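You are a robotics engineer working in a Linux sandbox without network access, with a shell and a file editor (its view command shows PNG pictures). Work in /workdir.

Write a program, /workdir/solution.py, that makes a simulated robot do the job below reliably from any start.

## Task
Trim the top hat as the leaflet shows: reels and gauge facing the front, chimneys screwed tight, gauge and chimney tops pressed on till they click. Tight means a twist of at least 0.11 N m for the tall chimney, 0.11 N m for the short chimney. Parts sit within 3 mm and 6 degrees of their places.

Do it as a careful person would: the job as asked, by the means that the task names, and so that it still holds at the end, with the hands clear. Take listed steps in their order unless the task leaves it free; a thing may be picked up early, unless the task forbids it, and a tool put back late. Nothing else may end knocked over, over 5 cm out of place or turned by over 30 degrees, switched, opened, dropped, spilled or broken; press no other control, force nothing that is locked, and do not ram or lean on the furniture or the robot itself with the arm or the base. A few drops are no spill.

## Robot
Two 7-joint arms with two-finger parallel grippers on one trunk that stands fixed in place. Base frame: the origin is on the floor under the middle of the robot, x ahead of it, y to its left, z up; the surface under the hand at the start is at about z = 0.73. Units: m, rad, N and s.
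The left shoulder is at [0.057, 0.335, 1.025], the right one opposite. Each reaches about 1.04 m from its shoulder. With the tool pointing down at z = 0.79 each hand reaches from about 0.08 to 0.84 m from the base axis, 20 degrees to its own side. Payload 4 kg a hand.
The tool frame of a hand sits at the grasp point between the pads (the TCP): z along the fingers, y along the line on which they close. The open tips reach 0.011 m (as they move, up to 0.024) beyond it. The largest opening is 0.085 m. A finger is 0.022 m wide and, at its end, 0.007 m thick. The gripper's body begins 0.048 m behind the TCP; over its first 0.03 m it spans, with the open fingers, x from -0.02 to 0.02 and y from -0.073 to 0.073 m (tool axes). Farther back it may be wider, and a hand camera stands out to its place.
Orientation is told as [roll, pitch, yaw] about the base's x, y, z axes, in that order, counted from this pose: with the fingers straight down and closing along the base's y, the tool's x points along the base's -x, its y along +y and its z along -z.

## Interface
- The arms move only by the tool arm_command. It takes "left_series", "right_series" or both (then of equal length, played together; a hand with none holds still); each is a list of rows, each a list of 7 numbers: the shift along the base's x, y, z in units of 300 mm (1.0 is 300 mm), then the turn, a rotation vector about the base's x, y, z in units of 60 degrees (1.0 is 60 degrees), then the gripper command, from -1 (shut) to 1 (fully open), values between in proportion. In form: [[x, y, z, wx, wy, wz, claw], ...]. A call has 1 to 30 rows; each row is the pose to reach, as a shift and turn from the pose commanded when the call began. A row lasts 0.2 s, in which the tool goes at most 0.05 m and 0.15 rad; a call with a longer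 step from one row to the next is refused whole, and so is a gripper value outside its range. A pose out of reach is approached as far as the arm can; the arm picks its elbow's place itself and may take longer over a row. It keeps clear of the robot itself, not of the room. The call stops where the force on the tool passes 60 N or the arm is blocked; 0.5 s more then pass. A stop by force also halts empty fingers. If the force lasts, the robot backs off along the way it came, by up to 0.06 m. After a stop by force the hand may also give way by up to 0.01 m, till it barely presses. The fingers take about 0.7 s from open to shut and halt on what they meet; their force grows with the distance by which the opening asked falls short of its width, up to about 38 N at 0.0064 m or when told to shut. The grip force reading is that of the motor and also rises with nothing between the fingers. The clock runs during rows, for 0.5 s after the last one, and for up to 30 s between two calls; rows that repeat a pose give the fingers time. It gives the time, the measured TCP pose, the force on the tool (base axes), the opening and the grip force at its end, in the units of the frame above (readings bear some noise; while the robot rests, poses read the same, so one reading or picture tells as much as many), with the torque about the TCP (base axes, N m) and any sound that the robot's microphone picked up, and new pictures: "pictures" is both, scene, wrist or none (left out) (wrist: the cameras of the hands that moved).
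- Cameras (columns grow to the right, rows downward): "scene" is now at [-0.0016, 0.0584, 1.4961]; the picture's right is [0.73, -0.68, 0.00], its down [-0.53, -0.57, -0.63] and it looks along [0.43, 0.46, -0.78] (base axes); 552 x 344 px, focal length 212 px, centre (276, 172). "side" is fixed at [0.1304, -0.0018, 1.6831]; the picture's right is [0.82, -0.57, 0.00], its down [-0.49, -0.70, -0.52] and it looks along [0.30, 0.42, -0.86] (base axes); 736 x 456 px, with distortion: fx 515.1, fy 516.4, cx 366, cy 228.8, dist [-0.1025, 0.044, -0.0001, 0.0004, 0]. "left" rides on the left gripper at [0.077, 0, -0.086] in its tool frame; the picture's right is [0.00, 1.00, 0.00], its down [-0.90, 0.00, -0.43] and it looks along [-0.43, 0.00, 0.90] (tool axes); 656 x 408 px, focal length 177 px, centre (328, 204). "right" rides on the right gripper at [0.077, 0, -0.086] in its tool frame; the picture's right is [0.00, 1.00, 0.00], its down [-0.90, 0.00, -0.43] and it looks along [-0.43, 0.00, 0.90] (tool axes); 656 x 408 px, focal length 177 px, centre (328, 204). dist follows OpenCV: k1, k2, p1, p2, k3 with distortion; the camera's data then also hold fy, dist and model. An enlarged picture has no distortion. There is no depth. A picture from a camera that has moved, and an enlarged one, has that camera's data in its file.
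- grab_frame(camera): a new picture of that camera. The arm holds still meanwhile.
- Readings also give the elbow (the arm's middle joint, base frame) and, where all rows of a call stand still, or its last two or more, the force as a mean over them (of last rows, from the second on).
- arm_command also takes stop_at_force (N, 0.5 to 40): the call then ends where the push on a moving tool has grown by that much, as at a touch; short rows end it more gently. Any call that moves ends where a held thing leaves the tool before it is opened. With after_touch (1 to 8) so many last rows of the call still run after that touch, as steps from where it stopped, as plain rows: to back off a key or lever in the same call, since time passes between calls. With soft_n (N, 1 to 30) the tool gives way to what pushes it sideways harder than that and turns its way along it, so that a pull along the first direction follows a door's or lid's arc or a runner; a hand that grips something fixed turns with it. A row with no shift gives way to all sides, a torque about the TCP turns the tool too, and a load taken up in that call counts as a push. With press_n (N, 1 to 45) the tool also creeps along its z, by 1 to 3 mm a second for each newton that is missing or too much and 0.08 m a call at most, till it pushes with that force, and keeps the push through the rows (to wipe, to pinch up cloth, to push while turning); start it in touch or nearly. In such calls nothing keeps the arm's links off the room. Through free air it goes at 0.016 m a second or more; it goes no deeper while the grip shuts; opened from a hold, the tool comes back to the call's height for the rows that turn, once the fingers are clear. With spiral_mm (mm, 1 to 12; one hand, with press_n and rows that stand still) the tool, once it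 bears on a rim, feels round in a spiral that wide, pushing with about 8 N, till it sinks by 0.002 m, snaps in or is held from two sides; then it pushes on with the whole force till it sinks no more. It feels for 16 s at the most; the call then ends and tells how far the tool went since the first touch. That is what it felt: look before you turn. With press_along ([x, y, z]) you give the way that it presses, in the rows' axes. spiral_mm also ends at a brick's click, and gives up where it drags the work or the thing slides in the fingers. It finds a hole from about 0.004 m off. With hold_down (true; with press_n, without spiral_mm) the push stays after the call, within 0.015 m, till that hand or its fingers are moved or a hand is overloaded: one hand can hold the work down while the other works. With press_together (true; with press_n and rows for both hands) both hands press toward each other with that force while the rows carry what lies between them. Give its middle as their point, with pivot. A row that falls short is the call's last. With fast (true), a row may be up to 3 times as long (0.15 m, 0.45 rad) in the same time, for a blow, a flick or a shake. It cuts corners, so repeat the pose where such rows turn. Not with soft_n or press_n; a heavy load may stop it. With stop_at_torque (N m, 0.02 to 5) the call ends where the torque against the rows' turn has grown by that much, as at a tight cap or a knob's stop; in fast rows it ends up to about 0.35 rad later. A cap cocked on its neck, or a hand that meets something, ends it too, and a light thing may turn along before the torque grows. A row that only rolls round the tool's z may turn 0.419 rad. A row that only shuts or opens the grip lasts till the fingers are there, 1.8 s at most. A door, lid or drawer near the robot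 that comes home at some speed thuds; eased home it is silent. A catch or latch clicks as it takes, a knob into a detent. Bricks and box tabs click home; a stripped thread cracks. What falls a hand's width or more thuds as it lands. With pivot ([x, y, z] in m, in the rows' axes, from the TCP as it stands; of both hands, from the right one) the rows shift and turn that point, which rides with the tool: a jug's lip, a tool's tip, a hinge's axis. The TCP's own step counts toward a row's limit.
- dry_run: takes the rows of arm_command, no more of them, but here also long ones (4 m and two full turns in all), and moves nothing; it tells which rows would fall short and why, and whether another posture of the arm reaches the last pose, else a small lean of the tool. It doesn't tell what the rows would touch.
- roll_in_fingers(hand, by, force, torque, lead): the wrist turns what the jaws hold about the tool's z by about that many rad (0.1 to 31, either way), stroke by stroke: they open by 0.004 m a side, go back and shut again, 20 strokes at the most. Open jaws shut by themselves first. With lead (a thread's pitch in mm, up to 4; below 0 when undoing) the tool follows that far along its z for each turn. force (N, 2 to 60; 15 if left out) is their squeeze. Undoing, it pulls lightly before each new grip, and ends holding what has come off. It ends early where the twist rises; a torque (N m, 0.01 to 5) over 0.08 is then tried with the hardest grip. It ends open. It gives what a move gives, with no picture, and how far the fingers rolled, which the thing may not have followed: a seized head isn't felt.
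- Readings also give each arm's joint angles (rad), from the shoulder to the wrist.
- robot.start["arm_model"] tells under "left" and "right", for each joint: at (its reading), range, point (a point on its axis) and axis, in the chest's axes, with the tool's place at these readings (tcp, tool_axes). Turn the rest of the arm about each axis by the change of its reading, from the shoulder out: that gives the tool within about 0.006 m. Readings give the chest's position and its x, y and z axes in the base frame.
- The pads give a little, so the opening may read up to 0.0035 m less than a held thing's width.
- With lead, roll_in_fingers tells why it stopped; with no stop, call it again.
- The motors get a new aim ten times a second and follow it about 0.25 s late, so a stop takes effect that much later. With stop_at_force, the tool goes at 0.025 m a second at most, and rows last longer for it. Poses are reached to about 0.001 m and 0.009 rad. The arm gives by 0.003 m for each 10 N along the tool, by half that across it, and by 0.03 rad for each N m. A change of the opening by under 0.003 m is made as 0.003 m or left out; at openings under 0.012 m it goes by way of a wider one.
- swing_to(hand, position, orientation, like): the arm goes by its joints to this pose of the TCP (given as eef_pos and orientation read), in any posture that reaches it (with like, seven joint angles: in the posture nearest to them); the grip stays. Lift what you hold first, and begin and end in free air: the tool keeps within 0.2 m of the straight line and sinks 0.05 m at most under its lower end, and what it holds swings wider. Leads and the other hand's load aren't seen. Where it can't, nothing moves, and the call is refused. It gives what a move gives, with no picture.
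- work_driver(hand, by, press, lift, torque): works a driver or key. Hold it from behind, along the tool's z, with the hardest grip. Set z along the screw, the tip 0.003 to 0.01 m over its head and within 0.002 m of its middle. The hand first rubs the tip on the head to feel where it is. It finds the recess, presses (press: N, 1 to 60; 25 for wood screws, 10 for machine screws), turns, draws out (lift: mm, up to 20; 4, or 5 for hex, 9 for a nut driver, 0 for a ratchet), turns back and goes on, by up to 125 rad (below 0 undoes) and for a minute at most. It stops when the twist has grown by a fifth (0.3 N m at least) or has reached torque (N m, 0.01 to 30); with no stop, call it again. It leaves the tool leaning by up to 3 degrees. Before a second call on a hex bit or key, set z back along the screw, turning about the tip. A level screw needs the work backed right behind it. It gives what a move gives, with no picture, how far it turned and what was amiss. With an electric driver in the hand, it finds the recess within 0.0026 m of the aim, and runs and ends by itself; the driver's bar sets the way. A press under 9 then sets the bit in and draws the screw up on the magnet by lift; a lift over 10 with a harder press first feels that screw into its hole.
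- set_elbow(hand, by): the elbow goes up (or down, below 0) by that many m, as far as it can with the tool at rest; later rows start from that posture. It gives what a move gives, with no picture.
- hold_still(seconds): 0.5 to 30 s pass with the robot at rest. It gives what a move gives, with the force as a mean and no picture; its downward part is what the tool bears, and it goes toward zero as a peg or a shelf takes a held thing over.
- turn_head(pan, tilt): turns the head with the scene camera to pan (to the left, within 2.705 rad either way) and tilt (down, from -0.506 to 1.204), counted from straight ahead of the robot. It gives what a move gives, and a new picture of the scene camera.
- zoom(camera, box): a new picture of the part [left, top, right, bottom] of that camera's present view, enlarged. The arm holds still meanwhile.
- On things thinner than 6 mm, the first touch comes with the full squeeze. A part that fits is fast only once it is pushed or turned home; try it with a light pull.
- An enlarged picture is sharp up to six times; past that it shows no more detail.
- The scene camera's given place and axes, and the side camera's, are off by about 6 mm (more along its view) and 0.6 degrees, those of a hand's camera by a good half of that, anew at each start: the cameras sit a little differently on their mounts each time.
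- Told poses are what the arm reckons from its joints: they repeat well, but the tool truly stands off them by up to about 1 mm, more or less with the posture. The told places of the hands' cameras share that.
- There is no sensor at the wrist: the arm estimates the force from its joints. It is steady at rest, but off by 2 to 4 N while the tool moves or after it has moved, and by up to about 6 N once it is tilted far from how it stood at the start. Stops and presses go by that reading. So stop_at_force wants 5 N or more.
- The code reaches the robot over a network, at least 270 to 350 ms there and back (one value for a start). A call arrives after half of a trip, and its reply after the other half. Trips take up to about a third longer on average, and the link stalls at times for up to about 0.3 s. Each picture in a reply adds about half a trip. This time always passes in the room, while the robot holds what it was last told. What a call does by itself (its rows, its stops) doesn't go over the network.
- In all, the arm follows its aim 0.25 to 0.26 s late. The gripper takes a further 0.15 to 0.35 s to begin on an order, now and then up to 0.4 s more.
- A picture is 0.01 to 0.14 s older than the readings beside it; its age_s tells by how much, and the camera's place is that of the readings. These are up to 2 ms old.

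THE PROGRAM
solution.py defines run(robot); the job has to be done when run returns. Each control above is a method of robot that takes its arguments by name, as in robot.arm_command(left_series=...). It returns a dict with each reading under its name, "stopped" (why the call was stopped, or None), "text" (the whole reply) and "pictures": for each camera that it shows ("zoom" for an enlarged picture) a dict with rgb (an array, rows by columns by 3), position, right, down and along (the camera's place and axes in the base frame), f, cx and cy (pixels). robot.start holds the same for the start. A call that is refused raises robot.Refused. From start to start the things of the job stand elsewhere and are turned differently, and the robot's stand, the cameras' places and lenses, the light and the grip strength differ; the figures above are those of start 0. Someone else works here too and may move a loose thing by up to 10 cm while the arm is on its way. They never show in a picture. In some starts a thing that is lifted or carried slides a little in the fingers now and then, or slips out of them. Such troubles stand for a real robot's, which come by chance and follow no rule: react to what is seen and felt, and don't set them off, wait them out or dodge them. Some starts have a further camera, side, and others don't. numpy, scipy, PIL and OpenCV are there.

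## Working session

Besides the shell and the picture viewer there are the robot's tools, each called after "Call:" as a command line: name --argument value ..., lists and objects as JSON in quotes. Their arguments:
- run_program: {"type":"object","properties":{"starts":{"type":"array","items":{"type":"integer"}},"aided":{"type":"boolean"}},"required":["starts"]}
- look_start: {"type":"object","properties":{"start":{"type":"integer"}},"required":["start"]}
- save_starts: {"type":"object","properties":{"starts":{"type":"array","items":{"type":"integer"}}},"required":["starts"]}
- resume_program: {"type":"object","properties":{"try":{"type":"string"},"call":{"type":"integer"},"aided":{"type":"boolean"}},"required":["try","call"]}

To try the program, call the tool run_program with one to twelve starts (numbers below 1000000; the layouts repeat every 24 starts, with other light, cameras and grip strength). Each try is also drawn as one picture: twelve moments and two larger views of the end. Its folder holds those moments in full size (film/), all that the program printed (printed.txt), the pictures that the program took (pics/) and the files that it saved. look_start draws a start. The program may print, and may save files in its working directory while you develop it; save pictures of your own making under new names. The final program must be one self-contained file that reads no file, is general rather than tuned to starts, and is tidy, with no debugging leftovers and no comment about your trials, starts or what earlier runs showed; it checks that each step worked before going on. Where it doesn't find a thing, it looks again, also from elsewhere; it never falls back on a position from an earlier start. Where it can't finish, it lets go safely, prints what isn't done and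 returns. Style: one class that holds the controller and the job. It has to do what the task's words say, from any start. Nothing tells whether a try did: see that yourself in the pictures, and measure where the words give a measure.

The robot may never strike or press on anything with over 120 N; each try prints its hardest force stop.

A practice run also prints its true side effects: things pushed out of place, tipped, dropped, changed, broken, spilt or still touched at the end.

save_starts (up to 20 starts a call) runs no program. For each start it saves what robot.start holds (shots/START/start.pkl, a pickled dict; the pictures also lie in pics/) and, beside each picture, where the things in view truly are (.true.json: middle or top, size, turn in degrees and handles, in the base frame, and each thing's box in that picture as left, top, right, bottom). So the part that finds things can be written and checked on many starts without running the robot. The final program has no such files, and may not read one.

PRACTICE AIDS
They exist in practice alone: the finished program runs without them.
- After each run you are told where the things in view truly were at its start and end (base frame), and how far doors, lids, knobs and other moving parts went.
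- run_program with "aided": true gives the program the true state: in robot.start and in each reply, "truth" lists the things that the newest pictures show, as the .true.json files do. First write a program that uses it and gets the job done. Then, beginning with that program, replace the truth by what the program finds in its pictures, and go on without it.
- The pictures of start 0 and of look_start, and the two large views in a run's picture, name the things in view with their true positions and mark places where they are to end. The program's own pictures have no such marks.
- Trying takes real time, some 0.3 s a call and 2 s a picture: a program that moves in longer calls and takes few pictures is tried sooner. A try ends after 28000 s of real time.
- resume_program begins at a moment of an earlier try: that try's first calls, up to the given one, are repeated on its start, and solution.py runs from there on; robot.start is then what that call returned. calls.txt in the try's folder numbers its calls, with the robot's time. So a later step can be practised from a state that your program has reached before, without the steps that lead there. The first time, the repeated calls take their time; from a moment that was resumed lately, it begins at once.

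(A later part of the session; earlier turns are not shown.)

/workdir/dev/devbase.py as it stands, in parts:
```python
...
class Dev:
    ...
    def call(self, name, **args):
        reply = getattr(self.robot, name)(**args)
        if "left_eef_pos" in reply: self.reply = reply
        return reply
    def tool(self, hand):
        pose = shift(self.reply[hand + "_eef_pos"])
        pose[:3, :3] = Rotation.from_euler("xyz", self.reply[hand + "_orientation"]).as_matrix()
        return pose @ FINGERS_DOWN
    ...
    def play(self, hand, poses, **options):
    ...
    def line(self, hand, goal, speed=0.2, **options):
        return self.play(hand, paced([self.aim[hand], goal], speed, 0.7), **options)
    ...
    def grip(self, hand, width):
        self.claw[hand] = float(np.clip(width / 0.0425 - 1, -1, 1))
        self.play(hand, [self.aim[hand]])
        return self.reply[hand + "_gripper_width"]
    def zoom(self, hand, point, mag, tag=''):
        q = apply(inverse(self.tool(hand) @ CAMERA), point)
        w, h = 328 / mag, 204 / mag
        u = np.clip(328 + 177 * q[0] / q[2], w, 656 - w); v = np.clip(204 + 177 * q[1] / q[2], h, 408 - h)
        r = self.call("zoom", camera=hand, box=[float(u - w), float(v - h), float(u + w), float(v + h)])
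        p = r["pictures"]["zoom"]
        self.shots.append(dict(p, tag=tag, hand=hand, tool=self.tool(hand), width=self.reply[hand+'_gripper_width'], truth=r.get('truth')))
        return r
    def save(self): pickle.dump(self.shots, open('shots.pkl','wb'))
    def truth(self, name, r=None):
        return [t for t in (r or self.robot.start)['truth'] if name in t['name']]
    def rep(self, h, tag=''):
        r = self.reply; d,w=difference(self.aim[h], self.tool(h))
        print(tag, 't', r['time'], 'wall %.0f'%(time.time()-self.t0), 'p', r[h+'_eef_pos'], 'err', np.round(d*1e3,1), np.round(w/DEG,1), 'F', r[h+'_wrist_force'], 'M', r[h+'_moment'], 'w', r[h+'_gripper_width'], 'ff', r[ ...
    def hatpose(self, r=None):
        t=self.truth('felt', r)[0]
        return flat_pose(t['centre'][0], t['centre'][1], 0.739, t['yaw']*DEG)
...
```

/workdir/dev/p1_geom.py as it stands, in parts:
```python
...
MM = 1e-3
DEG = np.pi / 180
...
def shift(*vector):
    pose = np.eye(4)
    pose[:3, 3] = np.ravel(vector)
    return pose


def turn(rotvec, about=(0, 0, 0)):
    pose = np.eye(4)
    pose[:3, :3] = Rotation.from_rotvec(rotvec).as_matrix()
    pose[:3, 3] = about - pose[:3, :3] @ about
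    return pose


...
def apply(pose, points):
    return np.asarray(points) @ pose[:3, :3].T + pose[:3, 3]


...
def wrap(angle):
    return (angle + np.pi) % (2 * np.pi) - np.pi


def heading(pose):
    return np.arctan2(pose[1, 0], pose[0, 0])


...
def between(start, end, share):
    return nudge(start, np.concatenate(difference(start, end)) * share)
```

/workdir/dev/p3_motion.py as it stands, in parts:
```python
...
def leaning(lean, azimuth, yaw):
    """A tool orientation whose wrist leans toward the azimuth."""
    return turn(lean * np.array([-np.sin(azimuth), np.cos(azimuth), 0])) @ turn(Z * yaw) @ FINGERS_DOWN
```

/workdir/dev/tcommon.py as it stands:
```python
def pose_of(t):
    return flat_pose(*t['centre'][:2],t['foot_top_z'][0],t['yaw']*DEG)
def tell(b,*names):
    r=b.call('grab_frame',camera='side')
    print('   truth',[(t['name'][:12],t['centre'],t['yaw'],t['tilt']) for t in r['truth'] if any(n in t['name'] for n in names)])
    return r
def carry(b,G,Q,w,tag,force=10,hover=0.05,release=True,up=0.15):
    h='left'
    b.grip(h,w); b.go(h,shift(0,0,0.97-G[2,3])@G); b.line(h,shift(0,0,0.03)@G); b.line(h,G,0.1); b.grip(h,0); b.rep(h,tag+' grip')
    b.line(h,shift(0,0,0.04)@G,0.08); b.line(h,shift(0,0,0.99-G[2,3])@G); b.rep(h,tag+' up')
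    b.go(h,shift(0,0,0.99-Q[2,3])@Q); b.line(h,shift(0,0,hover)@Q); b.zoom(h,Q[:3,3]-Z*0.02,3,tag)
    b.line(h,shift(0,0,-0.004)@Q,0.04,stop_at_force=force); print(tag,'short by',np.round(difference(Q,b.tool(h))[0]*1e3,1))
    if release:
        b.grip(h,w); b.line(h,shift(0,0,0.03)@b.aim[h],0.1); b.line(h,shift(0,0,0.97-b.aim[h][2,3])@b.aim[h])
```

View /workdir/dev/a.png

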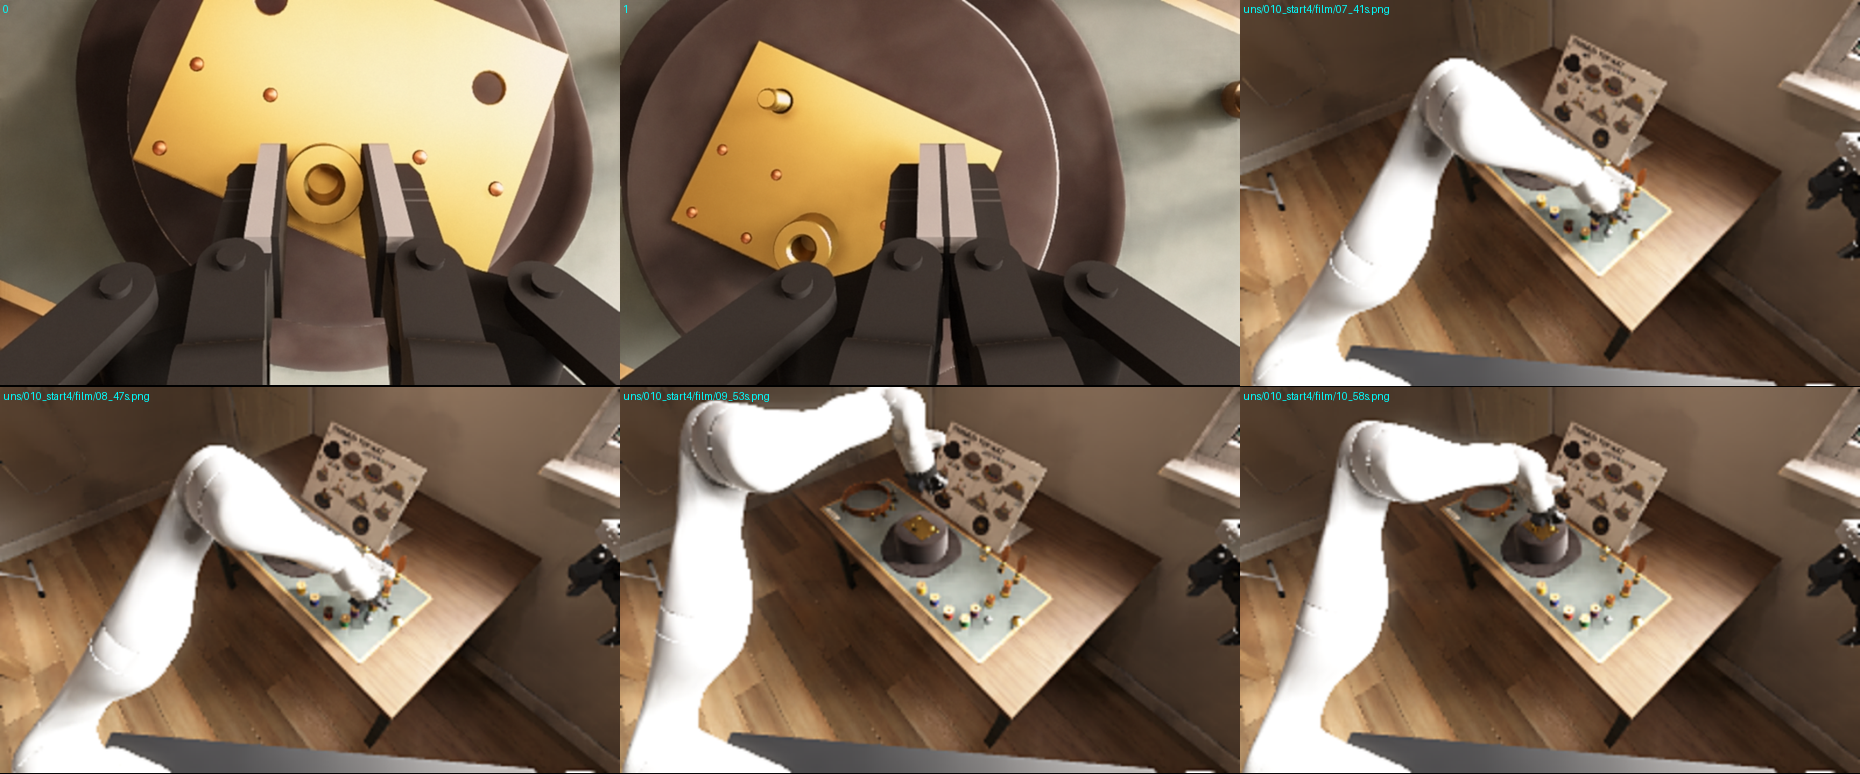

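```bash
cd /workdir && cat > dev/t8.py <<'E'
def hold(point,lean,az,depth=0.012):
    return shift(point)@leaning(lean*DEG,az*DEG,az*DEG)@shift(0,0,-depth)
def run(robot):
    b=Dev(robot); h='left'; c=np.array([0.557,-0.137,0.739]); G=hold(c+Z*0.019,30,140)
    b.rep(h,'start'); r=b.zoom(h,c,3,'a'); print([(t['name'],t['centre']) for t in r['truth']])
    b.line(h,shift(0,0,0.015)@G,0.1); b.rep(h); b.zoom(h,c,3,'a')
    b.line(h,G,0.1); b.rep(h); r=b.zoom(h,c,3,'a');print([(t['name'],t['centre']) for t in r['truth']])
    b.call('zoom',camera='side',box=[330,200,560,343])
    b.save()
E
cat dev/p1_geom.py dev/p3_motion.py dev/devbase.py dev/tcommon.py dev/t8.py > solution.py; python3 -c "import solution"
```

```text
(no output)
```

Call:
resume_program --try "010_start4" --call 19 --aided true

```text
start 4: the program ran to its end; ended at 44 s after 6 calls; force stops 0; side effects: th short is still touched; picture: runs/011_start4/film.png
truly, at the start (base frame, m): felt top hat middle [0.788, 0.091, 0.794], turned -135.0 degrees; leather hatband middle [1.019, 0.316, 0.756], turned -16.0 degrees; red thread reel middle [0.51, -0.013, 0.757], turned -135.0 degrees; yellow thread reel middle [0.594, 0.072, 0.757], turned -135.0 degrees; green thread reel middle [0.486, -0.06, 0.757], turned -125.0 degrees; blue thread reel middle [0.552, 0.03, 0.757], turned -135.0 degrees; purple thread reel middle [0.522, -0.089, 0.757], turned 52.0 degrees; copper feather middle [0.698, -0.178, 0.8], turned -135.0 degrees; copper feather middle [0.656, -0.221, 0.8], turned -135.0 degrees; crown plate middle [0.649, -0.087, 0.748], turned -135.0 degrees; tall chimney middle [0.603, -0.182, 0.773], turned -135.0 degrees; cone cowl middle [0.504, -0.209, 0.751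], turned -16.0 degrees; short chimney middle [0.557, -0.137, 0.762], turned -135.0 degrees; ball whistle middle [0.499, -0.126, 0.752], turned -136.0 degrees; steam gauge middle [0.748, -0.121, 0.769], turned -135.0 degrees
truly, at the end (base frame, m): felt top hat middle [0.79, 0.091, 0.794], turned -135.0 degrees; leather hatband middle [1.019, 0.316, 0.756], turned -16.0 degrees; red thread reel middle [0.51, -0.013, 0.757], turned -135.0 degrees; yellow thread reel middle [0.594, 0.072, 0.757], turned -135.0 degrees; green thread reel middle [0.486, -0.06, 0.757], turned -125.0 degrees; blue thread reel middle [0.552, 0.029, 0.757], turned -135.0 degrees; purple thread reel middle [0.522, -0.089, 0.757], turned 52.0 degrees; copper feather middle [0.698, -0.178, 0.8], turned -135.0 degrees; copper feather middle [0.656, -0.221, 0.8], turned -135.0 degrees; crown plate middle [0.787, 0.093, 0.84], turned -135.0 degrees; tall chimney middle [0.603, -0.182, 0.773], turned -135.0 degrees; cone cowl middle [0.504, -0.209, 0.751], turned -16.0 degrees; short chimney middle [0.547, -0.142, 0.763], turned -146.0 degrees; ball whistle middle [0.499, -0.126, 0.752], turned -136.0 degrees; steam gauge middle [0.748, -0.121, 0.769], turned -135.0 degrees; grey project board middle [0.788, 0.091, 0.746], turned -135.0 degrees
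start t 38.8 wall 0 p [0.5546, -0.1325, 0.7999] err [0. 0. 0.] [0. 0. 0.] F [3.0, -0.6, 3.2] M [0.45, -0.13, -0.07] w 0.0404 ff 0.9 j3,7 -0.042 -0.36 spin -0.25 | 
[('felt top hat', [0.79, 0.091, 0.794]), ('leather hatband', [1.019, 0.316, 0.756]), ('red thread reel', [0.51, -0.013, 0.757]), ('yellow thread reel', [0.594, 0.072, 0.757]), ('green thread reel', [0.486, -0.06, 0.757]), ('blue thread reel', [0.552, 0.03, 0.757]), ('purple thread reel', [0.522, -0.089, 0.757]), ('copper feather', [0.698, -0.178, 0.8]), ('copper feather', [0.656, -0.221, 0.8]), ('crown plate', [0.787, 0.093, 0.84]), ('tall chimney', [0.603, -0.182, 0.773]), ('cone cowl', [0.504, -0.209, 0.751]), ('short chimney', [0.571, -0.126, 0.762]), ('ball whistle', [0.499, -0.126, 0.752]), ('steam gauge', [0.748, -0.121, 0.769]), ('grey project board', [0.788, 0.091, 0.746])]
 t 40.5 wall 6 p [0.5545, -0.1329, 0.7991] err [ 2.1  0.2 15.7] [ 0.2 -1.2  0.4] F [-3.9, 6.7, 23.0] M [0.87, -0.42, 0.18] w 0.042 ff 5.7 j3,7 -0.002 -0.379 spin -0.28 | 
 t 43.1 wall 14 p [0.5545, -0.1389, 0.7796] err [ 2.1 -5.8 11.2] [-0.9 -0.2 -0.4] F [2.3, -4.3, 13.4] M [0.27, -0.13, 0.02] w 0.0497 ff 17.2 j3,7 -0.033 -0.365 spin -0.33 | 
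[('felt top hat', [0.79, 0.091, 0.794]), ('leather hatband', [1.019, 0.316, 0.756]), ('red thread reel', [0.51, -0.013, 0.757]), ('yellow thread reel', [0.594, 0.072, 0.757]), ('green thread reel', [0.486, -0.06, 0.757]), ('blue thread reel', [0.552, 0.029, 0.757]), ('purple thread reel', [0.522, -0.089, 0.757]), ('copper feather', [0.699, -0.178, 0.8]), ('copper feather', [0.656, -0.221, 0.8]), ('crown plate', [0.787, 0.093, 0.84]), ('tall chimney', [0.603, -0.182, 0.773]), ('cone cowl', [0.504, -0.209, 0.751]), ('short chimney', [0.547, -0.142, 0.763]), ('ball whistle', [0.499, -0.126, 0.752]), ('steam gauge', [0.748, -0.121, 0.769]), ('grey project board', [0.788, 0.091, 0.746])]
```

```bash
cd /workdir && cat > dev/t7.py <<'E'
def hold(point,lean,az,depth=0.012):
    return shift(point)@leaning(lean*DEG,az*DEG,az*DEG)@shift(0,0,-depth)
def run(robot):
    b=Dev(robot); h='left'
    b.line(h,shift(0,0,0.03)@b.aim[h]); r=tell(b,'short'); H=b.hatpose(r); P=lambda *p: apply(H,np.array(p)*MM)
    t=pose_of(b.truth('short',r)[0]); G=hold(t[:3,3]+Z*0.019,30,140); c=P(34,15.7,95.5+19); Q=hold(c,30,160)
    carry(b,G,Q,0.04,'short',release=False,force=6); tell(b,'felt','short')
    c=apply(b.tool(h),[0,0,0.012]); c[2]-=0.0005; az=160
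    for i in range(20):
        n=int((az-110)/8)+1; drop=(az-110)/360*0.00125
        ok=b.play(h,[hold(c-Z*drop*k/n,30,az+(110-az)*k/n) for k in range(1,n+1)],stop_at_torque=0.2)
        if ok: b.rep(h,'stroke %d'%i)
        if i%3==0 or not ok: tell(b,'felt','short')
        if not ok and i>10: break
        c[2]-=drop; b.grip(h,0.038); az=210; T=b.aim[h]
        b.play(h,[between(T,hold(c,30,210),k/14) if 0 else turn(Z*wrap(heading(hold(c,30,210))-heading(T))*k/12,c)@T for k in range(1,13)]+[hold(c,30,210)]); b.grip(h,0); b.rep(h,'  shut')
    b.call('hold_still',seconds=0.5); b.rep(h,'still')
    b.save()
E
cat dev/p1_geom.py dev/p3_motion.py dev/devbase.py dev/tcommon.py dev/t7.py > solution.py; python3 -c "import solution"
```

```text
(no output)
```

Call:
resume_program --try "010_start4" --call 19 --aided true

```text
start 4: the program ran to its end; ended at 189 s after 70 calls; force stops 0; side effects: th short is still touched; picture: runs/012_start4/film.png
truly, at the start (base frame, m): felt top hat middle [0.788, 0.091, 0.794], turned -135.0 degrees; leather hatband middle [1.019, 0.316, 0.756], turned -16.0 degrees; red thread reel middle [0.51, -0.013, 0.757], turned -135.0 degrees; yellow thread reel middle [0.594, 0.072, 0.757], turned -135.0 degrees; green thread reel middle [0.486, -0.06, 0.757], turned -125.0 degrees; blue thread reel middle [0.552, 0.03, 0.757], turned -135.0 degrees; purple thread reel middle [0.522, -0.089, 0.757], turned 52.0 degrees; copper feather middle [0.698, -0.178, 0.8], turned -135.0 degrees; copper feather middle [0.656, -0.221, 0.8], turned -135.0 degrees; crown plate middle [0.649, -0.087, 0.748], turned -135.0 degrees; tall chimney middle [0.603, -0.182, 0.773], turned -135.0 degrees; cone cowl middle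 [0.504, -0.209, 0.751], turned -16.0 degrees; short chimney middle [0.557, -0.137, 0.762], turned -135.0 degrees; ball whistle middle [0.499, -0.126, 0.752], turned -136.0 degrees; steam gauge middle [0.748, -0.121, 0.769], turned -135.0 degrees
truly, at the end (base frame, m): felt top hat middle [0.789, 0.087, 0.794], turned -140.0 degrees; leather hatband middle [1.019, 0.316, 0.756], turned -16.0 degrees; red thread reel middle [0.51, -0.013, 0.757], turned -135.0 degrees; yellow thread reel middle [0.594, 0.072, 0.757], turned -135.0 degrees; green thread reel middle [0.486, -0.06, 0.757], turned -125.0 degrees; blue thread reel middle [0.552, 0.03, 0.757], turned -135.0 degrees; purple thread reel middle [0.523, -0.089, 0.757], turned 52.0 degrees; copper feather middle [0.699, -0.178, 0.8], turned -135.0 degrees; copper feather middle [0.656, -0.221, 0.8], turned -135.0 degrees; crown plate middle [0.786, 0.09, 0.84], turned -140.0 degrees; tall chimney middle [0.603, -0.182, 0.773], turned -135.0 degrees; cone cowl middle [0.504, -0.209, 0.751], turned -16.0 degrees; short chimney middle [0.774, 0.053, 0.857], turned 161.0 degrees; ball whistle middle [0.499, -0.126, 0.752], turned -136.0 degrees; steam gauge middle [0.748, -0.121, 0.769], turned -135.0 degrees; grey project board middle [0.788, 0.092, 0.746], turned -135.0 degrees
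3 | 
  shut t 143.2 wall 253 p [0.7678, 0.0501, 0.876] err [-1.4 -1.1  1.8] [-0.   0.1  0.1] F [-0.4, -2.0, 1.1] M [0.32, 0.06, 0.11] w 0.0256 ff 31.7 j3,7 0.422 -1.093 spin -1.26 | 
stroke 8 t 146.6 wall 269 p [0.7709, 0.0587, 0.8757] err [-1.5 -1.1  1.8] [0.2 0.1 0.1] F [-3.6, -3.9, 3.0] M [0.37, -0.29, -0.12] w 0.0256 ff 31.5 j3,7 -0.641 0.948 spin 1.23 | 
  shut t 153.1 wall 278 p [0.7682, 0.0487, 0.8763] err [-1.  -2.5  2.4] [ 0.1  0.  -0. ] F [0.6, -3.7, 1.5] M [0.38, -0.06, -0.02] w 0.0252 ff 31.8 j3,7 0.431 -1.087 spin -1.26 | 
stroke 9 t 156.9 wall 291 p [0.7708, 0.0583, 0.8758] err [-1.6 -1.5  2.3] [ 0.2  0.1 -0.1] F [-1.3, -2.3, 4.7] M [0.4, 0.04, -0.03] w 0.0252 ff 32.0 j3,7 -0.632 0.955 spin 1.24 | 
   truth [('felt top hat', [0.787, 0.087, 0.794], -139.0, 0), ('short chimne', [0.772, 0.052, 0.858], 8.0, 0)]
  shut t 164.6 wall 307 p [0.7686, 0.0508, 0.8746] err [-0.6 -0.4  1.1] [-0.   0.1  0.1] F [1.4, -1.1, 2.0] M [0.17, 0.04, 0.0] w 0.0268 ff 31.9 j3,7 0.414 -1.096 spin -1.26 | 
  ! t 167.8 wall 318 p [0.7687, 0.0554, 0.8743] err [0. 0. 0.] [0. 0. 0.] F [0.9, -2.7, 1.1] M [0.21, -0.44, -0.05] w 0.0268 ff 32.0 j3,7 -0.204 0.058 spin 0.24 | stopped in row 8 (left hand): the torque grew by the amount asked; the commanded pose is now the measured one
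   truth [('felt top hat', [0.787, 0.087, 0.794], -139.0, 0), ('short chimne', [0.772, 0.053, 0.857], -49.0, 0)]
  shut t 174.8 wall 330 p [0.769, 0.0505, 0.8735] err [-0.2 -0.7  0.3] [ 0.1  0.3 -0. ] F [-1.0, -1.4, -0.1] M [0.4, -0.15, -0.01] w 0.0272 ff 31.9 j3,7 0.421 -1.089 spin -1.26 | 
stroke 11 t 178.2 wall 345 p [0.7714, 0.0585, 0.8733] err [-1.  -1.3  0.5] [-0.1 -0.2  0.2] F [-3.8, -1.9, 0.4] M [0.38, -0.35, 0.06] w 0.0268 ff 32.0 j3,7 -0.642 0.951 spin 1.24 | 
  shut t 184.6 wall 353 p [0.7683, 0.0499, 0.8744] err [-0.9 -1.3  1.6] [-0.1 -0.2 -0.1] F [0.2, -1.3, 3.6] M [0.12, 0.07, 0.06] w 0.0256 ff 32.1 j3,7 0.438 -1.086 spin -1.26 | 
  ! t 187.0 wall 361 p [0.7676, 0.0554, 0.8741] err [0. 0. 0.] [0. 0. 0.] F [-1.4, -2.3, 0.3] M [0.22, -0.17, -0.01] w 0.0256 ff 31.8 j3,7 -0.03 -0.171 spin -0.15 | stopped in row 7 (left hand): the torque grew by the amount asked; the commanded pose is now the measured one
   truth [('felt top hat', [0.789, 0.087, 0.794], -140.0, 0), ('short chimne', [0.774, 0.053, 0.857], 161.0, 0)]
still t 188.8 wall 371 p [0.7673, 0.0552, 0.8741] err [-0.3 -0.2  0. ] [0.  0.1 0. ] F [-1.8, -1.3, 0.8] M [0.2, -0.12, -0.01] w 0.0256 ff 31.4 j3,7 -0.03 -0.173 spin -0.15 |
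```

```bash
cd /workdir && cat runs/012_start4/printed.txt | sed 's/j3,7.*spin [-0-9.]*//; s/wall [0-9]* //; s/(left hand)//; s/the commanded pose is now the measured one//' | cut -c1-190 | head -70
```

```text
   truth [('short chimne', [0.571, -0.126, 0.762], -141.0, 0)]
short grip t 48.8 p [0.5644, -0.1229, 0.7671] err [-2.  -0.8 -1.3] [ 0.1  0.1 -0.3] F [0.8, -0.5, -0.5] M [0.19, -0.07, 0.01] w 0.0276 ff 31.9  | 
short up t 52.7 p [0.5643, -0.1227, 0.9886] err [-2.1 -0.6 -1.4] [ 0.1  0.2 -0.3] F [1.1, -2.3, -1.4] M [0.4, -0.21, -0.07] w 0.0276 ff 31.8  | 
  ! t 60.6 p [0.7688, 0.0563, 0.8773] err [0. 0. 0.] [0. 0. 0.] F [1.0, -1.5, -0.3] M [0.28, -0.17, 0.08] w 0.0276 ff 31.8  | stopped in row 7 : the force on the tool ; 
short short by [-2.6 -1.6 13.4]
   truth [('felt top hat', [0.79, 0.091, 0.794], -135.0, 0), ('short chimne', [0.776, 0.053, 0.872], -120.0, 1)]
stroke 0 t 63.2 p [0.7725, 0.0606, 0.8771] err [0.1 0.8 0.5] [ 0.3  0.3 -0.1] F [0.2, -1.2, 1.1] M [0.3, -0.11, -0.26] w 0.0276 ff 31.4  | 
   truth [('felt top hat', [0.79, 0.091, 0.794], -135.0, 0), ('short chimne', [0.775, 0.053, 0.872], -170.0, 1)]
  shut t 71.0 p [0.7688, 0.0505, 0.8764] err [-0.4 -0.7 -0.2] [-0.1  0.5  0.2] F [0.3, -4.3, 1.8] M [0.5, 0.11, 0.19] w 0.0256 ff 31.4  | 
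stroke 1 t 74.4 p [0.7721, 0.0605, 0.876] err [-0.3  0.7 -0.3] [ 0.5  0.2 -0.2] F [-0.3, -1.5, 1.2] M [0.63, -0.06, -0.14] w 0.0256 ff 31.4  | 
  shut t 80.7 p [0.7689, 0.0495, 0.8762] err [-0.3 -1.7 -0.1] [-0.5  0.1 -0.2] F [1.0, -3.1, 0.0] M [0.13, -0.2, -0.13] w 0.0268 ff 31.6  | 
stroke 2 t 84.5 p [0.7719, 0.0605, 0.8755] err [-0.5  0.7 -0.4] [ 0.4  0.4 -0. ] F [-2.6, -1.9, 0.5] M [0.1, -0.26, -0.1] w 0.0268 ff 31.6  | 
  shut t 90.9 p [0.7696, 0.0521, 0.8752] err [ 0.4  0.9 -0.7] [-0.1  0.3 -0.2] F [1.9, -2.0, -1.0] M [0.45, -0.02, 0.03] w 0.0268 ff 31.3  | 
  ! t 94.7 p [0.7715, 0.0599, 0.8749] err [0. 0. 0.] [0. 0. 0.] F [0.3, -2.2, 0.2] M [0.28, -0.35, 0.01] w 0.0268 ff 32.0  | stopped in row 13 : the torque grew by the amount asked; 
   truth [('felt top hat', [0.788, 0.09, 0.794], -137.0, 0), ('short chimne', [0.774, 0.055, 0.86], -109.0, 0)]
  shut t 101.3 p [0.7683, 0.0507, 0.8771] err [-0.9 -0.5  1.5] [-0.1 -0.1 -0. ] F [0.2, -1.9, 1.9] M [0.19, 0.05, 0.23] w 0.0256 ff 32.4  | 
stroke 4 t 104.8 p [0.772, 0.0604, 0.8766] err [-0.4  0.6  1.4] [0.2 0.1 0.3] F [-1.6, 0.7, 2.0] M [0.32, -0.34, -0.13] w 0.0256 ff 31.9  | 
  shut t 111.3 p [0.7685, 0.0506, 0.8754] err [-0.7 -0.6  0.2] [ 0.2 -0.   0.1] F [1.8, -1.3, 0.1] M [0.19, 0.02, 0.07] w 0.0268 ff 31.9  | 
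stroke 5 t 114.8 p [0.7708, 0.0594, 0.8759] err [-1.6 -0.4  1. ] [ 0.2 -0.1 -0. ] F [-2.5, -2.4, 4.8] M [0.62, -0.37, -0.17] w 0.0256 ff 31.7  | 
  shut t 121.3 p [0.7682, 0.0498, 0.8755] err [-1.  -1.4  0.6] [-0.   0.1 -0. ] F [1.6, -3.7, 0.8] M [0.25, -0.06, 0.03] w 0.0268 ff 32.3  | 
stroke 6 t 124.8 p [0.7706, 0.0589, 0.8744] err [-1.8 -0.9 -0.1] [0.1 0.2 0.3] F [-1.6, -3.1, 1.9] M [0.26, -0.23, -0.1] w 0.0264 ff 32.1  | 
   truth [('felt top hat', [0.787, 0.088, 0.794], -139.0, 0), ('short chimne', [0.772, 0.054, 0.859], -53.0, 0)]
  shut t 132.1 p [0.7686, 0.051, 0.8755] err [-0.6 -0.2  1. ] [0.1 0.1 0.3] F [-1.0, -0.9, -0.5] M [0.31, -0.17, -0.06] w 0.0268 ff 31.4  | 
stroke 7 t 136.7 p [0.7708, 0.0587, 0.8765] err [-1.6 -1.1  2.3] [0.3 0.2 0.1] F [-2.8, -0.4, 3.0] M [0.38, -0.19, -0.15] w 0.0252 ff 31.9  | 
  shut t 143.2 p [0.7678, 0.0501, 0.876] err [-1.4 -1.1  1.8] [-0.   0.1  0.1] F [-0.4, -2.0, 1.1] M [0.32, 0.06, 0.11] w 0.0256 ff 31.7  | 
stroke 8 t 146.6 p [0.7709, 0.0587, 0.8757] err [-1.5 -1.1  1.8] [0.2 0.1 0.1] F [-3.6, -3.9, 3.0] M [0.37, -0.29, -0.12] w 0.0256 ff 31.5  | 
  shut t 153.1 p [0.7682, 0.0487, 0.8763] err [-1.  -2.5  2.4] [ 0.1  0.  -0. ] F [0.6, -3.7, 1.5] M [0.38, -0.06, -0.02] w 0.0252 ff 31.8  | 
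stroke 9 t 156.9 p [0.7708, 0.0583, 0.8758] err [-1.6 -1.5  2.3] [ 0.2  0.1 -0.1] F [-1.3, -2.3, 4.7] M [0.4, 0.04, -0.03] w 0.0252 ff 32.0  | 
   truth [('felt top hat', [0.787, 0.087, 0.794], -139.0, 0), ('short chimne', [0.772, 0.052, 0.858], 8.0, 0)]
  shut t 164.6 p [0.7686, 0.0508, 0.8746] err [-0.6 -0.4  1.1] [-0.   0.1  0.1] F [1.4, -1.1, 2.0] M [0.17, 0.04, 0.0] w 0.0268 ff 31.9  | 
  ! t 167.8 p [0.7687, 0.0554, 0.8743] err [0. 0. 0.] [0. 0. 0.] F [0.9, -2.7, 1.1] M [0.21, -0.44, -0.05] w 0.0268 ff 32.0  | stopped in row 8 : the torque grew by the amount asked; 
   truth [('felt top hat', [0.787, 0.087, 0.794], -139.0, 0), ('short chimne', [0.772, 0.053, 0.857], -49.0, 0)]
  shut t 174.8 p [0.769, 0.0505, 0.8735] err [-0.2 -0.7  0.3] [ 0.1  0.3 -0. ] F [-1.0, -1.4, -0.1] M [0.4, -0.15, -0.01] w 0.0272 ff 31.9  | 
stroke 11 t 178.2 p [0.7714, 0.0585, 0.8733] err [-1.  -1.3  0.5] [-0.1 -0.2  0.2] F [-3.8, -1.9, 0.4] M [0.38, -0.35, 0.06] w 0.0268 ff 32.0  | 
  shut t 184.6 p [0.7683, 0.0499, 0.8744] err [-0.9 -1.3  1.6] [-0.1 -0.2 -0.1] F [0.2, -1.3, 3.6] M [0.12, 0.07, 0.06] w 0.0256 ff 32.1  | 
  ! t 187.0 p [0.7676, 0.0554, 0.8741] err [0. 0. 0.] [0. 0. 0.] F [-1.4, -2.3, 0.3] M [0.22, -0.17, -0.01] w 0.0256 ff 31.8  | stopped in row 7 : the torque grew by the amount asked; 
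   truth [('felt top hat', [0.789, 0.087, 0.794], -140.0, 0), ('short chimne', [0.774, 0.053, 0.857], 161.0, 0)]
still t 188.8 p [0.7673, 0.0552, 0.8741] err [-0.3 -0.2  0. ] [0.  0.1 0. ] F [-1.8, -1.3, 0.8] M [0.2, -0.12, -0.01] w 0.0256 ff 31.4  | 
```

```bash
cd /workdir && tail -3 runs/012_start4/calls.txt; cat > dev/t9.py <<'E'
def hold(point,lean,az,depth=0.012):
    return shift(point)@leaning(lean*DEG,az*DEG,az*DEG)@shift(0,0,-depth)
def yaws(b):
    r=b.call('grab_frame',camera='left'); t=b.truth('felt',r)[0]; c=b.truth('short',r)[0]
    print('   hat',t['centre'][:2],t['yaw'],'chim',c['yaw'],c['centre'],'rel',(c['yaw']-t['yaw'])%360); return np.array(c['centre'])
def run(robot):
    b=Dev(robot); h='left'
    for press,steps in ((0,4),(0,4),(0,4),(10,3),(20,3),(35,3)):
        b.grip(h,0.04); c=yaws(b); c[2]=0.834+0.019; T=b.aim[h]
        b.play(h,[turn(Z*wrap(heading(hold(c,30,200))-heading(T))*k/12,c)@T for k in range(1,13)]); b.line(h,hold(c,30,200)); b.grip(h,0); b.rep(h,'shut')
        for s in range(steps):
            T=b.aim[h]; o=dict(press_n=press,press_along=[0,0,-1]) if press else {}
            b.play(h,[turn(-Z*(20 if not press else 12)*DEG*k/4,c)@T for k in range(1,5)]+[turn(-Z*(20 if not press else 12)*DEG,c)@T]*2,**o)
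            if not press: b.rep(h,'s')
            yaws(b)
E
cat dev/p1_geom.py dev/p3_motion.py dev/devbase.py dev/tcommon.py dev/t9.py > solution.py; python3 -c "import solution"
```

```text
87 187.0 s arm_command
88 187.3 s grab_frame
89 188.8 s hold_still
```

Call:
resume_program --try "012_start4" --call 89 --aided true

```text
start 4: the program ran to its end; ended at 295 s after 72 calls; force stops 0; side effects: th deck is still touched; th short is still touched; picture: runs/013_start4/film.png
truly, at the start (base frame, m): felt top hat middle [0.788, 0.091, 0.794], turned -135.0 degrees; leather hatband middle [1.019, 0.316, 0.756], turned -16.0 degrees; red thread reel middle [0.51, -0.013, 0.757], turned -135.0 degrees; yellow thread reel middle [0.594, 0.072, 0.757], turned -135.0 degrees; green thread reel middle [0.486, -0.06, 0.757], turned -125.0 degrees; blue thread reel middle [0.552, 0.03, 0.757], turned -135.0 degrees; purple thread reel middle [0.522, -0.089, 0.757], turned 52.0 degrees; copper feather middle [0.698, -0.178, 0.8], turned -135.0 degrees; copper feather middle [0.656, -0.221, 0.8], turned -135.0 degrees; crown plate middle [0.649, -0.087, 0.748], turned -135.0 degrees; tall chimney middle [0.603, -0.182, 0.773], turned -135.0 degrees; cone cowl middle [0.504, -0.209, 0.751], turned -16.0 degrees; short chimney middle [0.557, -0.137, 0.762], turned -135.0 degrees; ball whistle middle [0.499, -0.126, 0.752], turned -136.0 degrees; steam gauge middle [0.748, -0.121, 0.769], turned -135.0 degrees
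truly, at the end (base frame, m): felt top hat middle [0.789, 0.023, 0.782], turned 95.0 degrees; leather hatband middle [1.02, 0.316, 0.756], turned -16.0 degrees; red thread reel middle [0.51, -0.013, 0.757], turned -135.0 degrees; yellow thread reel middle [0.594, 0.072, 0.757], turned -135.0 degrees; green thread reel middle [0.487, -0.06, 0.757], turned -125.0 degrees; blue thread reel middle [0.552, 0.029, 0.757], turned -135.0 degrees; purple thread reel middle [0.523, -0.089, 0.757], turned 52.0 degrees; copper feather middle [0.699, -0.178, 0.8], turned -135.0 degrees; copper feather middle [0.657, -0.221, 0.8], turned -135.0 degrees; crown plate middle [0.793, 0.022, 0.817], turned 94.0 degrees; tall chimney middle [0.603, -0.182, 0.773], turned -135.0 degrees; cone cowl middle [0.504, -0.209, 0.751], turned -16.0 degrees; short chimney middle [0.77, 0.055, 0.845], turned -106.0 degrees; ball whistle middle [0.499, -0.126, 0.752], turned -136.0 degrees; steam gauge middle [0.748, -0.121, 0.769], turned -135.0 degrees; grey project board middle [0.789, 0.091, 0.746], turned -135.0 degrees
1.9 j3,7 0.168 -0.456 spin -0.61 | 
   hat [0.79, 0.023] 95.0 chim -39.0 [0.771, 0.055, 0.856] rel 226.0
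  ! t 260.6 wall 241 p [0.7663, 0.0571, 0.8601] err [0. 0. 0.] [0. 0. 0.] F [-2.4, -0.7, 7.3] M [0.27, -0.11, 0.02] w 0.0279 ff 32.0 j3,7 -0.002 -0.201 spin -0.20 | 
   hat [0.79, 0.023] 95.0 chim -51.0 [0.771, 0.055, 0.856] rel 214.0
   hat [0.789, 0.023] 95.0 chim -51.0 [0.77, 0.056, 0.856] rel 214.0
shut t 269.4 wall 267 p [0.764, 0.0535, 0.8586] err [-0.4 -0.4 -4.8] [-0.1  0.2  0.1] F [-0.1, -0.4, 5.4] M [0.22, 0.01, 0.0] w 0.0279 ff 31.6 j3,7 0.414 -0.911 spin -1.14 | 
  ! t 271.5 wall 277 p [0.7642, 0.0546, 0.8548] err [0. 0. 0.] [0. 0. 0.] F [-6.6, 1.2, 17.8] M [0.33, -0.25, -0.06] w 0.0279 ff 32.0 j3,7 0.316 -0.702 spin -0.94 | 
   hat [0.789, 0.023] 95.0 chim -61.0 [0.77, 0.056, 0.854] rel 204.0
  ! t 274.0 wall 290 p [0.7646, 0.0562, 0.8497] err [0. 0. 0.] [0. 0. 0.] F [-2.3, 1.0, 13.1] M [0.32, 0.31, 0.07] w 0.0276 ff 31.4 j3,7 0.175 -0.459 spin -0.62 | 
   hat [0.788, 0.023] 95.0 chim -71.0 [0.77, 0.056, 0.851] rel 194.0
  ! t 276.5 wall 303 p [0.7641, 0.0577, 0.8462] err [0. 0. 0.] [0. 0. 0.] F [-3.4, 1.0, 14.5] M [0.46, 0.03, 0.1] w 0.0276 ff 31.8 j3,7 0.003 -0.204 spin -0.21 | 
   hat [0.787, 0.024] 95.0 chim -79.0 [0.768, 0.056, 0.85] rel 186.0
   hat [0.787, 0.024] 95.0 chim -78.0 [0.768, 0.056, 0.853] rel 187.0
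  ! t 285.7 wall 341 p [0.7622, 0.0522, 0.8564] err [0. 0. 0.] [0. 0. 0.] F [0.6, -1.5, 5.3] M [0.3, -0.04, -0.17] w 0.0404 ff 0.5 j3,7 0.415 -0.897 spin -1.13 | stopped in row 1 (left hand): the held thing left the tool; the commanded pose is now the measured one
shut t 287.4 wall 347 p [0.7614, 0.0538, 0.8574] err [-0.8  1.6  1. ] [-0.1 -0.2  0.1] F [-3.2, -0.2, 6.7] M [0.3, -0.09, 0.03] w 0.0264 ff 31.9 j3,7 0.417 -0.897 spin -1.13 | 
  ! t 289.4 wall 359 p [0.7633, 0.055, 0.8466] err [0. 0. 0.] [0. 0. 0.] F [-11.9, 4.0, 29.0] M [0.06, -0.07, -0.02] w 0.0264 ff 32.2 j3,7 0.325 -0.693 spin -0.95 | 
   hat [0.788, 0.023] 95.0 chim -82.0 [0.769, 0.056, 0.849] rel 183.0
  ! t 292.1 wall 372 p [0.7648, 0.0561, 0.8377] err [0. 0. 0.] [0. 0. 0.] F [-9.6, 4.3, 32.9] M [0.41, -0.19, 0.18] w 0.0264 ff 31.9 j3,7 0.185 -0.464 spin -0.66 | 
   hat [0.789, 0.023] 95.0 chim -94.0 [0.77, 0.055, 0.845] rel 171.0
  ! t 294.5 wall 384 p [0.7656, 0.0571, 0.8366] err [0. 0. 0.] [0. 0. 0.] F [-12.1, 6.3, 35.4] M [0.48, 0.05, 0.3] w 0.0264 ff 31.9 j3,7 0.005 -0.211 spin -0.23 | 
   hat [0.789, 0.023] 95.0 chim -106.0 [0.77, 0.055, 0.845] rel 159.0
```

```bash
cd /workdir && cat runs/013_start4/printed.txt | sed 's/j3,7.*spin [-0-9.]*//; s/wall [0-9]* //; s/(left hand)//; s/the commanded pose is now the measured one//' | cut -c1-220 | head -70
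```

```text
   hat [0.789, 0.087] -140.0 chim 161.0 [0.774, 0.053, 0.857] rel 301.0
shut t 196.6 p [0.7686, 0.0511, 0.8633] err [ 0.2  0.2 -0.1] [0.2 0.2 0. ] F [-1.2, -1.8, -0.1] M [0.47, 0.05, 0.12] w 0.0279 ff 31.8  | 
s t 198.7 p [0.769, 0.0531, 0.8629] err [ 1.   0.1 -0.5] [ 0.1 -0.  -0.1] F [-1.2, -1.1, -0.2] M [0.56, -0.41, 0.06] w 0.0268 ff 31.5  | 
   hat [0.789, 0.087] -141.0 chim 160.0 [0.773, 0.053, 0.857] rel 301.0
s t 201.1 p [0.7689, 0.0557, 0.8628] err [ 0.5  0.6 -0.6] [-0.1  0.1  0.3] F [1.1, -0.7, -1.3] M [0.11, 0.03, -0.11] w 0.0268 ff 31.8  | 
   hat [0.794, 0.084] -151.0 chim 145.0 [0.773, 0.054, 0.857] rel 296.0
s t 204.4 p [0.7699, 0.057, 0.8629] err [ 0.5  0.1 -0.5] [ 0.1 -0.2  0.2] F [0.4, -2.1, -0.7] M [0.46, -0.13, 0.1] w 0.0268 ff 32.0  | 
   hat [0.804, 0.075] -171.0 chim 125.0 [0.773, 0.054, 0.857] rel 296.0
s t 207.0 p [0.771, 0.0582, 0.8633] err [ 0.   0.  -0.1] [-0.1 -0.  -0.1] F [-1.3, -2.8, -0.5] M [0.5, -0.22, 0.11] w 0.0268 ff 31.6  | 
   hat [0.809, 0.063] 169.0 chim 104.0 [0.773, 0.054, 0.857] rel 295.0
   hat [0.809, 0.063] 169.0 chim 104.0 [0.773, 0.054, 0.857] rel 295.0
shut t 216.2 p [0.7673, 0.052, 0.8632] err [-0.1  0.1 -0.2] [ 0.  -0.1 -0.1] F [-0.9, 0.1, 2.4] M [0.4, 0.15, 0.11] w 0.0264 ff 31.4  | 
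s t 218.3 p [0.7669, 0.0539, 0.8629] err [-0.1 -0.1 -0.5] [-0.  -0.  -0.2] F [0.3, -1.4, -0.3] M [0.26, -0.29, -0.07] w 0.0268 ff 31.4  | 
   hat [0.809, 0.059] 163.0 chim 91.0 [0.772, 0.053, 0.857] rel 288.0
s t 221.5 p [0.7677, 0.0558, 0.8626] err [ 0.3 -0.3 -0.8] [-0.  -0.   0.3] F [0.8, -3.2, 0.1] M [0.58, -0.04, 0.08] w 0.0276 ff 31.5  | 
   hat [0.81, 0.052] 152.0 chim 80.0 [0.772, 0.054, 0.857] rel 288.0
s t 223.9 p [0.7688, 0.0584, 0.8635] err [0.4 0.5 0.1] [-0.1  0.2  0. ] F [1.2, -1.1, 0.1] M [0.19, 0.15, -0.12] w 0.0276 ff 32.1  | 
   hat [0.807, 0.04] 131.0 chim 59.0 [0.772, 0.054, 0.858] rel 288.0
s t 226.5 p [0.7703, 0.0602, 0.8638] err [0.3 1.  0.4] [0.2 0.2 0.4] F [-0.6, 0.2, -0.1] M [0.37, 0.06, -0.19] w 0.0276 ff 32.1  | 
   hat [0.8, 0.03] 112.0 chim 40.0 [0.773, 0.055, 0.858] rel 288.0
   hat [0.8, 0.03] 112.0 chim 40.0 [0.772, 0.055, 0.857] rel 288.0
shut t 235.5 p [0.7663, 0.0534, 0.8631] err [-0.1  0.5 -0.3] [-0.1 -0.2 -0.1] F [-1.7, -2.5, 0.0] M [0.38, -0.27, 0.25] w 0.0268 ff 31.8  | 
s t 237.6 p [0.7657, 0.0556, 0.8635] err [-0.3  0.6  0.1] [-0.1 -0.2  0.3] F [0.0, -3.0, -1.3] M [0.7, -0.35, 0.08] w 0.0268 ff 31.9  | 
   hat [0.799, 0.029] 111.0 chim 20.0 [0.772, 0.055, 0.857] rel 269.0
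s t 240.1 p [0.7661, 0.0576, 0.8631] err [-0.3  0.5 -0.3] [-0.1 -0.2  0. ] F [0.2, -2.2, -0.6] M [0.34, -0.14, 0.08] w 0.0268 ff 32.0  | 
   hat [0.799, 0.028] 110.0 chim -1.0 [0.772, 0.055, 0.857] rel 249.0
s t 242.6 p [0.7682, 0.0593, 0.8627] err [ 0.8  0.4 -0.7] [-0.  -0.2  0.5] F [3.1, -1.2, -0.2] M [0.17, -0.08, 0.29] w 0.0272 ff 31.6  | 
   hat [0.792, 0.022] 94.0 chim -16.0 [0.773, 0.055, 0.857] rel 250.0
s t 245.2 p [0.7687, 0.0609, 0.8626] err [-0.3  0.7 -0.8] [-0.1 -0.3 -0.2] F [0.5, 1.6, 0.8] M [0.47, -0.27, -0.09] w 0.0276 ff 31.2  | 
   hat [0.791, 0.022] 95.0 chim -16.0 [0.772, 0.055, 0.857] rel 249.0
   hat [0.791, 0.022] 95.0 chim -16.0 [0.772, 0.055, 0.856] rel 249.0
shut t 253.6 p [0.766, 0.0532, 0.8638] err [-0.4  0.3  0.4] [ 0.2 -0.1  0.1] F [1.5, -0.6, 1.1] M [0.12, 0.12, 0.03] w 0.0279 ff 31.6  | 
  ! t 255.6 p [0.7658, 0.0541, 0.8629] err [0. 0. 0.] [0. 0. 0.] F [-4.4, 1.1, 10.5] M [0.29, -0.17, -0.02] w 0.0279 ff 32.0  | 
   hat [0.79, 0.023] 95.0 chim -27.0 [0.772, 0.055, 0.856] rel 238.0
  ! t 258.1 p [0.7661, 0.0559, 0.8613] err [0. 0. 0.] [0. 0. 0.] F [-3.4, 1.2, 9.5] M [0.27, -0.08, -0.05] w 0.0279 ff 31.9  | 
   hat [0.79, 0.023] 95.0 chim -39.0 [0.771, 0.055, 0.856] rel 226.0
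  ! t 260.6 p [0.7663, 0.0571, 0.8601] err [0. 0. 0.] [0. 0. 0.] F [-2.4, -0.7, 7.3] M [0.27, -0.11, 0.02] w 0.0279 ff 32.0  | 
   hat [0.79, 0.023] 95.0 chim -51.0 [0.771, 0.055, 0.856] rel 214.0
   hat [0.789, 0.023] 95.0 chim -51.0 [0.77, 0.056, 0.856] rel 214.0
shut t 269.4 p [0.764, 0.0535, 0.8586] err [-0.4 -0.4 -4.8] [-0.1  0.2  0.1] F [-0.1, -0.4, 5.4] M [0.22, 0.01, 0.0] w 0.0279 ff 31.6  | 
  ! t 271.5 p [0.7642, 0.0546, 0.8548] err [0. 0. 0.] [0. 0. 0.] F [-6.6, 1.2, 17.8] M [0.33, -0.25, -0.06] w 0.0279 ff 32.0  | 
   hat [0.789, 0.023] 95.0 chim -61.0 [0.77, 0.056, 0.854] rel 204.0
  ! t 274.0 p [0.7646, 0.0562, 0.8497] err [0. 0. 0.] [0. 0. 0.] F [-2.3, 1.0, 13.1] M [0.32, 0.31, 0.07] w 0.0276 ff 31.4  | 
   hat [0.788, 0.023] 95.0 chim -71.0 [0.77, 0.056, 0.851] rel 194.0
  ! t 276.5 p [0.7641, 0.0577, 0.8462] err [0. 0. 0.] [0. 0. 0.] F [-3.4, 1.0, 14.5] M [0.46, 0.03, 0.1] w 0.0276 ff 31.8  | 
   hat [0.787, 0.024] 95.0 chim -79.0 [0.768, 0.056, 0.85] rel 186.0
   hat [0.787, 0.024] 95.0 chim -78.0 [0.768, 0.056, 0.853] rel 187.0
  ! t 285.7 p [0.7622, 0.0522, 0.8564] err [0. 0. 0.] [0. 0. 0.] F [0.6, -1.5, 5.3] M [0.3, -0.04, -0.17] w 0.0404 ff 0.5  | stopped in row 1 : the held thing left the tool; 
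shut t 287.4 p [0.7614, 0.0538, 0.8574] err [-0.8  1.6  1. ] [-0.1 -0.2  0.1] F [-3.2, -0.2, 6.7] M [0.3, -0.09, 0.03] w 0.0264 ff 31.9  | 
  ! t 289.4 p [0.7633, 0.055, 0.8466] err [0. 0. 0.] [0. 0. 0.] F [-11.9, 4.0, 29.0] M [0.06, -0.07, -0.02] w 0.0264 ff 32.2  | 
   hat [0.788, 0.023] 95.0 chim -82.0 [0.769, 0.056, 0.849] rel 183.0
  ! t 292.1 p [0.7648, 0.0561, 0.8377] err [0. 0. 0.] [0. 0. 0.] F [-9.6, 4.3, 32.9] M [0.41, -0.19, 0.18] w 0.0264 ff 31.9  | 
   hat [0.789, 0.023] 95.0 chim -94.0 [0.77, 0.055, 0.845] rel 171.0
  ! t 294.5 p [0.7656, 0.0571, 0.8366] err [0. 0. 0.] [0. 0. 0.] F [-12.1, 6.3, 35.4] M [0.48, 0.05, 0.3] w 0.0264 ff 31.9  | 
   hat [0.789, 0.023] 95.0 chim -106.0 [0.77, 0.055, 0.845] rel 159.0
```

```bash
cd /workdir && grep -o "dict_keys.*" runs/003_start0/printed.txt | head -1; cat > dev/t9.py <<'E'
def yaws(b):
    r=b.call('grab_frame',camera='side'); t=b.truth('felt',r)[0]; c=b.truth('short',r)[0]
    return f"hat {t['centre']} {t['yaw']} chim {c['yaw']} {c['centre'][2]} rel {(c['yaw']-t['yaw'])%360} "+str([v for k,v in r.items() if 'sound' in k])
def run(robot):
    b=Dev(robot); h='left'
    b.line(h,b.aim[h]@turn(-Z*2.0)); b.grip(h,0); print(b.reply['text'], b.reply.keys())
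    for press,steps,da in ((0,8,4),(0,5,-4),(8,10,6),(8,4,-6)):
        for s in range(steps):
            T=b.aim[h]; o=dict(press_n=press) if press else {}
            rows=[[0,0,0,0,0,-da/60,-1]]*3
            r=b.call('arm_command',left_series=rows,**o); b.aim[h]=b.tool(h)
            print(press,'tool %.1f z %.4f'%(heading(b.tool(h))/DEG,b.tool(h)[2,3]),r['left_wrist_force'],r['left_moment'][2],[v for k,v in r.items() if 'sound' in k],r['stopped'],yaws(b))
E
cat dev/p1_geom.py dev/p3_motion.py dev/devbase.py dev/tcommon.py dev/t9.py > solution.py; python3 -c "import solution"
```

```text
dict_keys(['stopped', 'text', 'time', 'left_eef_pos', 'left_orientation', 'left_wrist_force', 'left_moment', 'left_gripper_width', 'left_finger_force', 'left_joint angles', 'left_elbow', 'right_eef_pos', 'right_orientation', 'right_wrist_force', 'right_moment', 'right_gripper_width', 'right_finger_force', 'right_joint angles', 'right_elbow', "left joints allow a turn about the tool's z of", 'chest position', 'chest axes', 'head pan, tilt', 'truth', 'pictures'])
```

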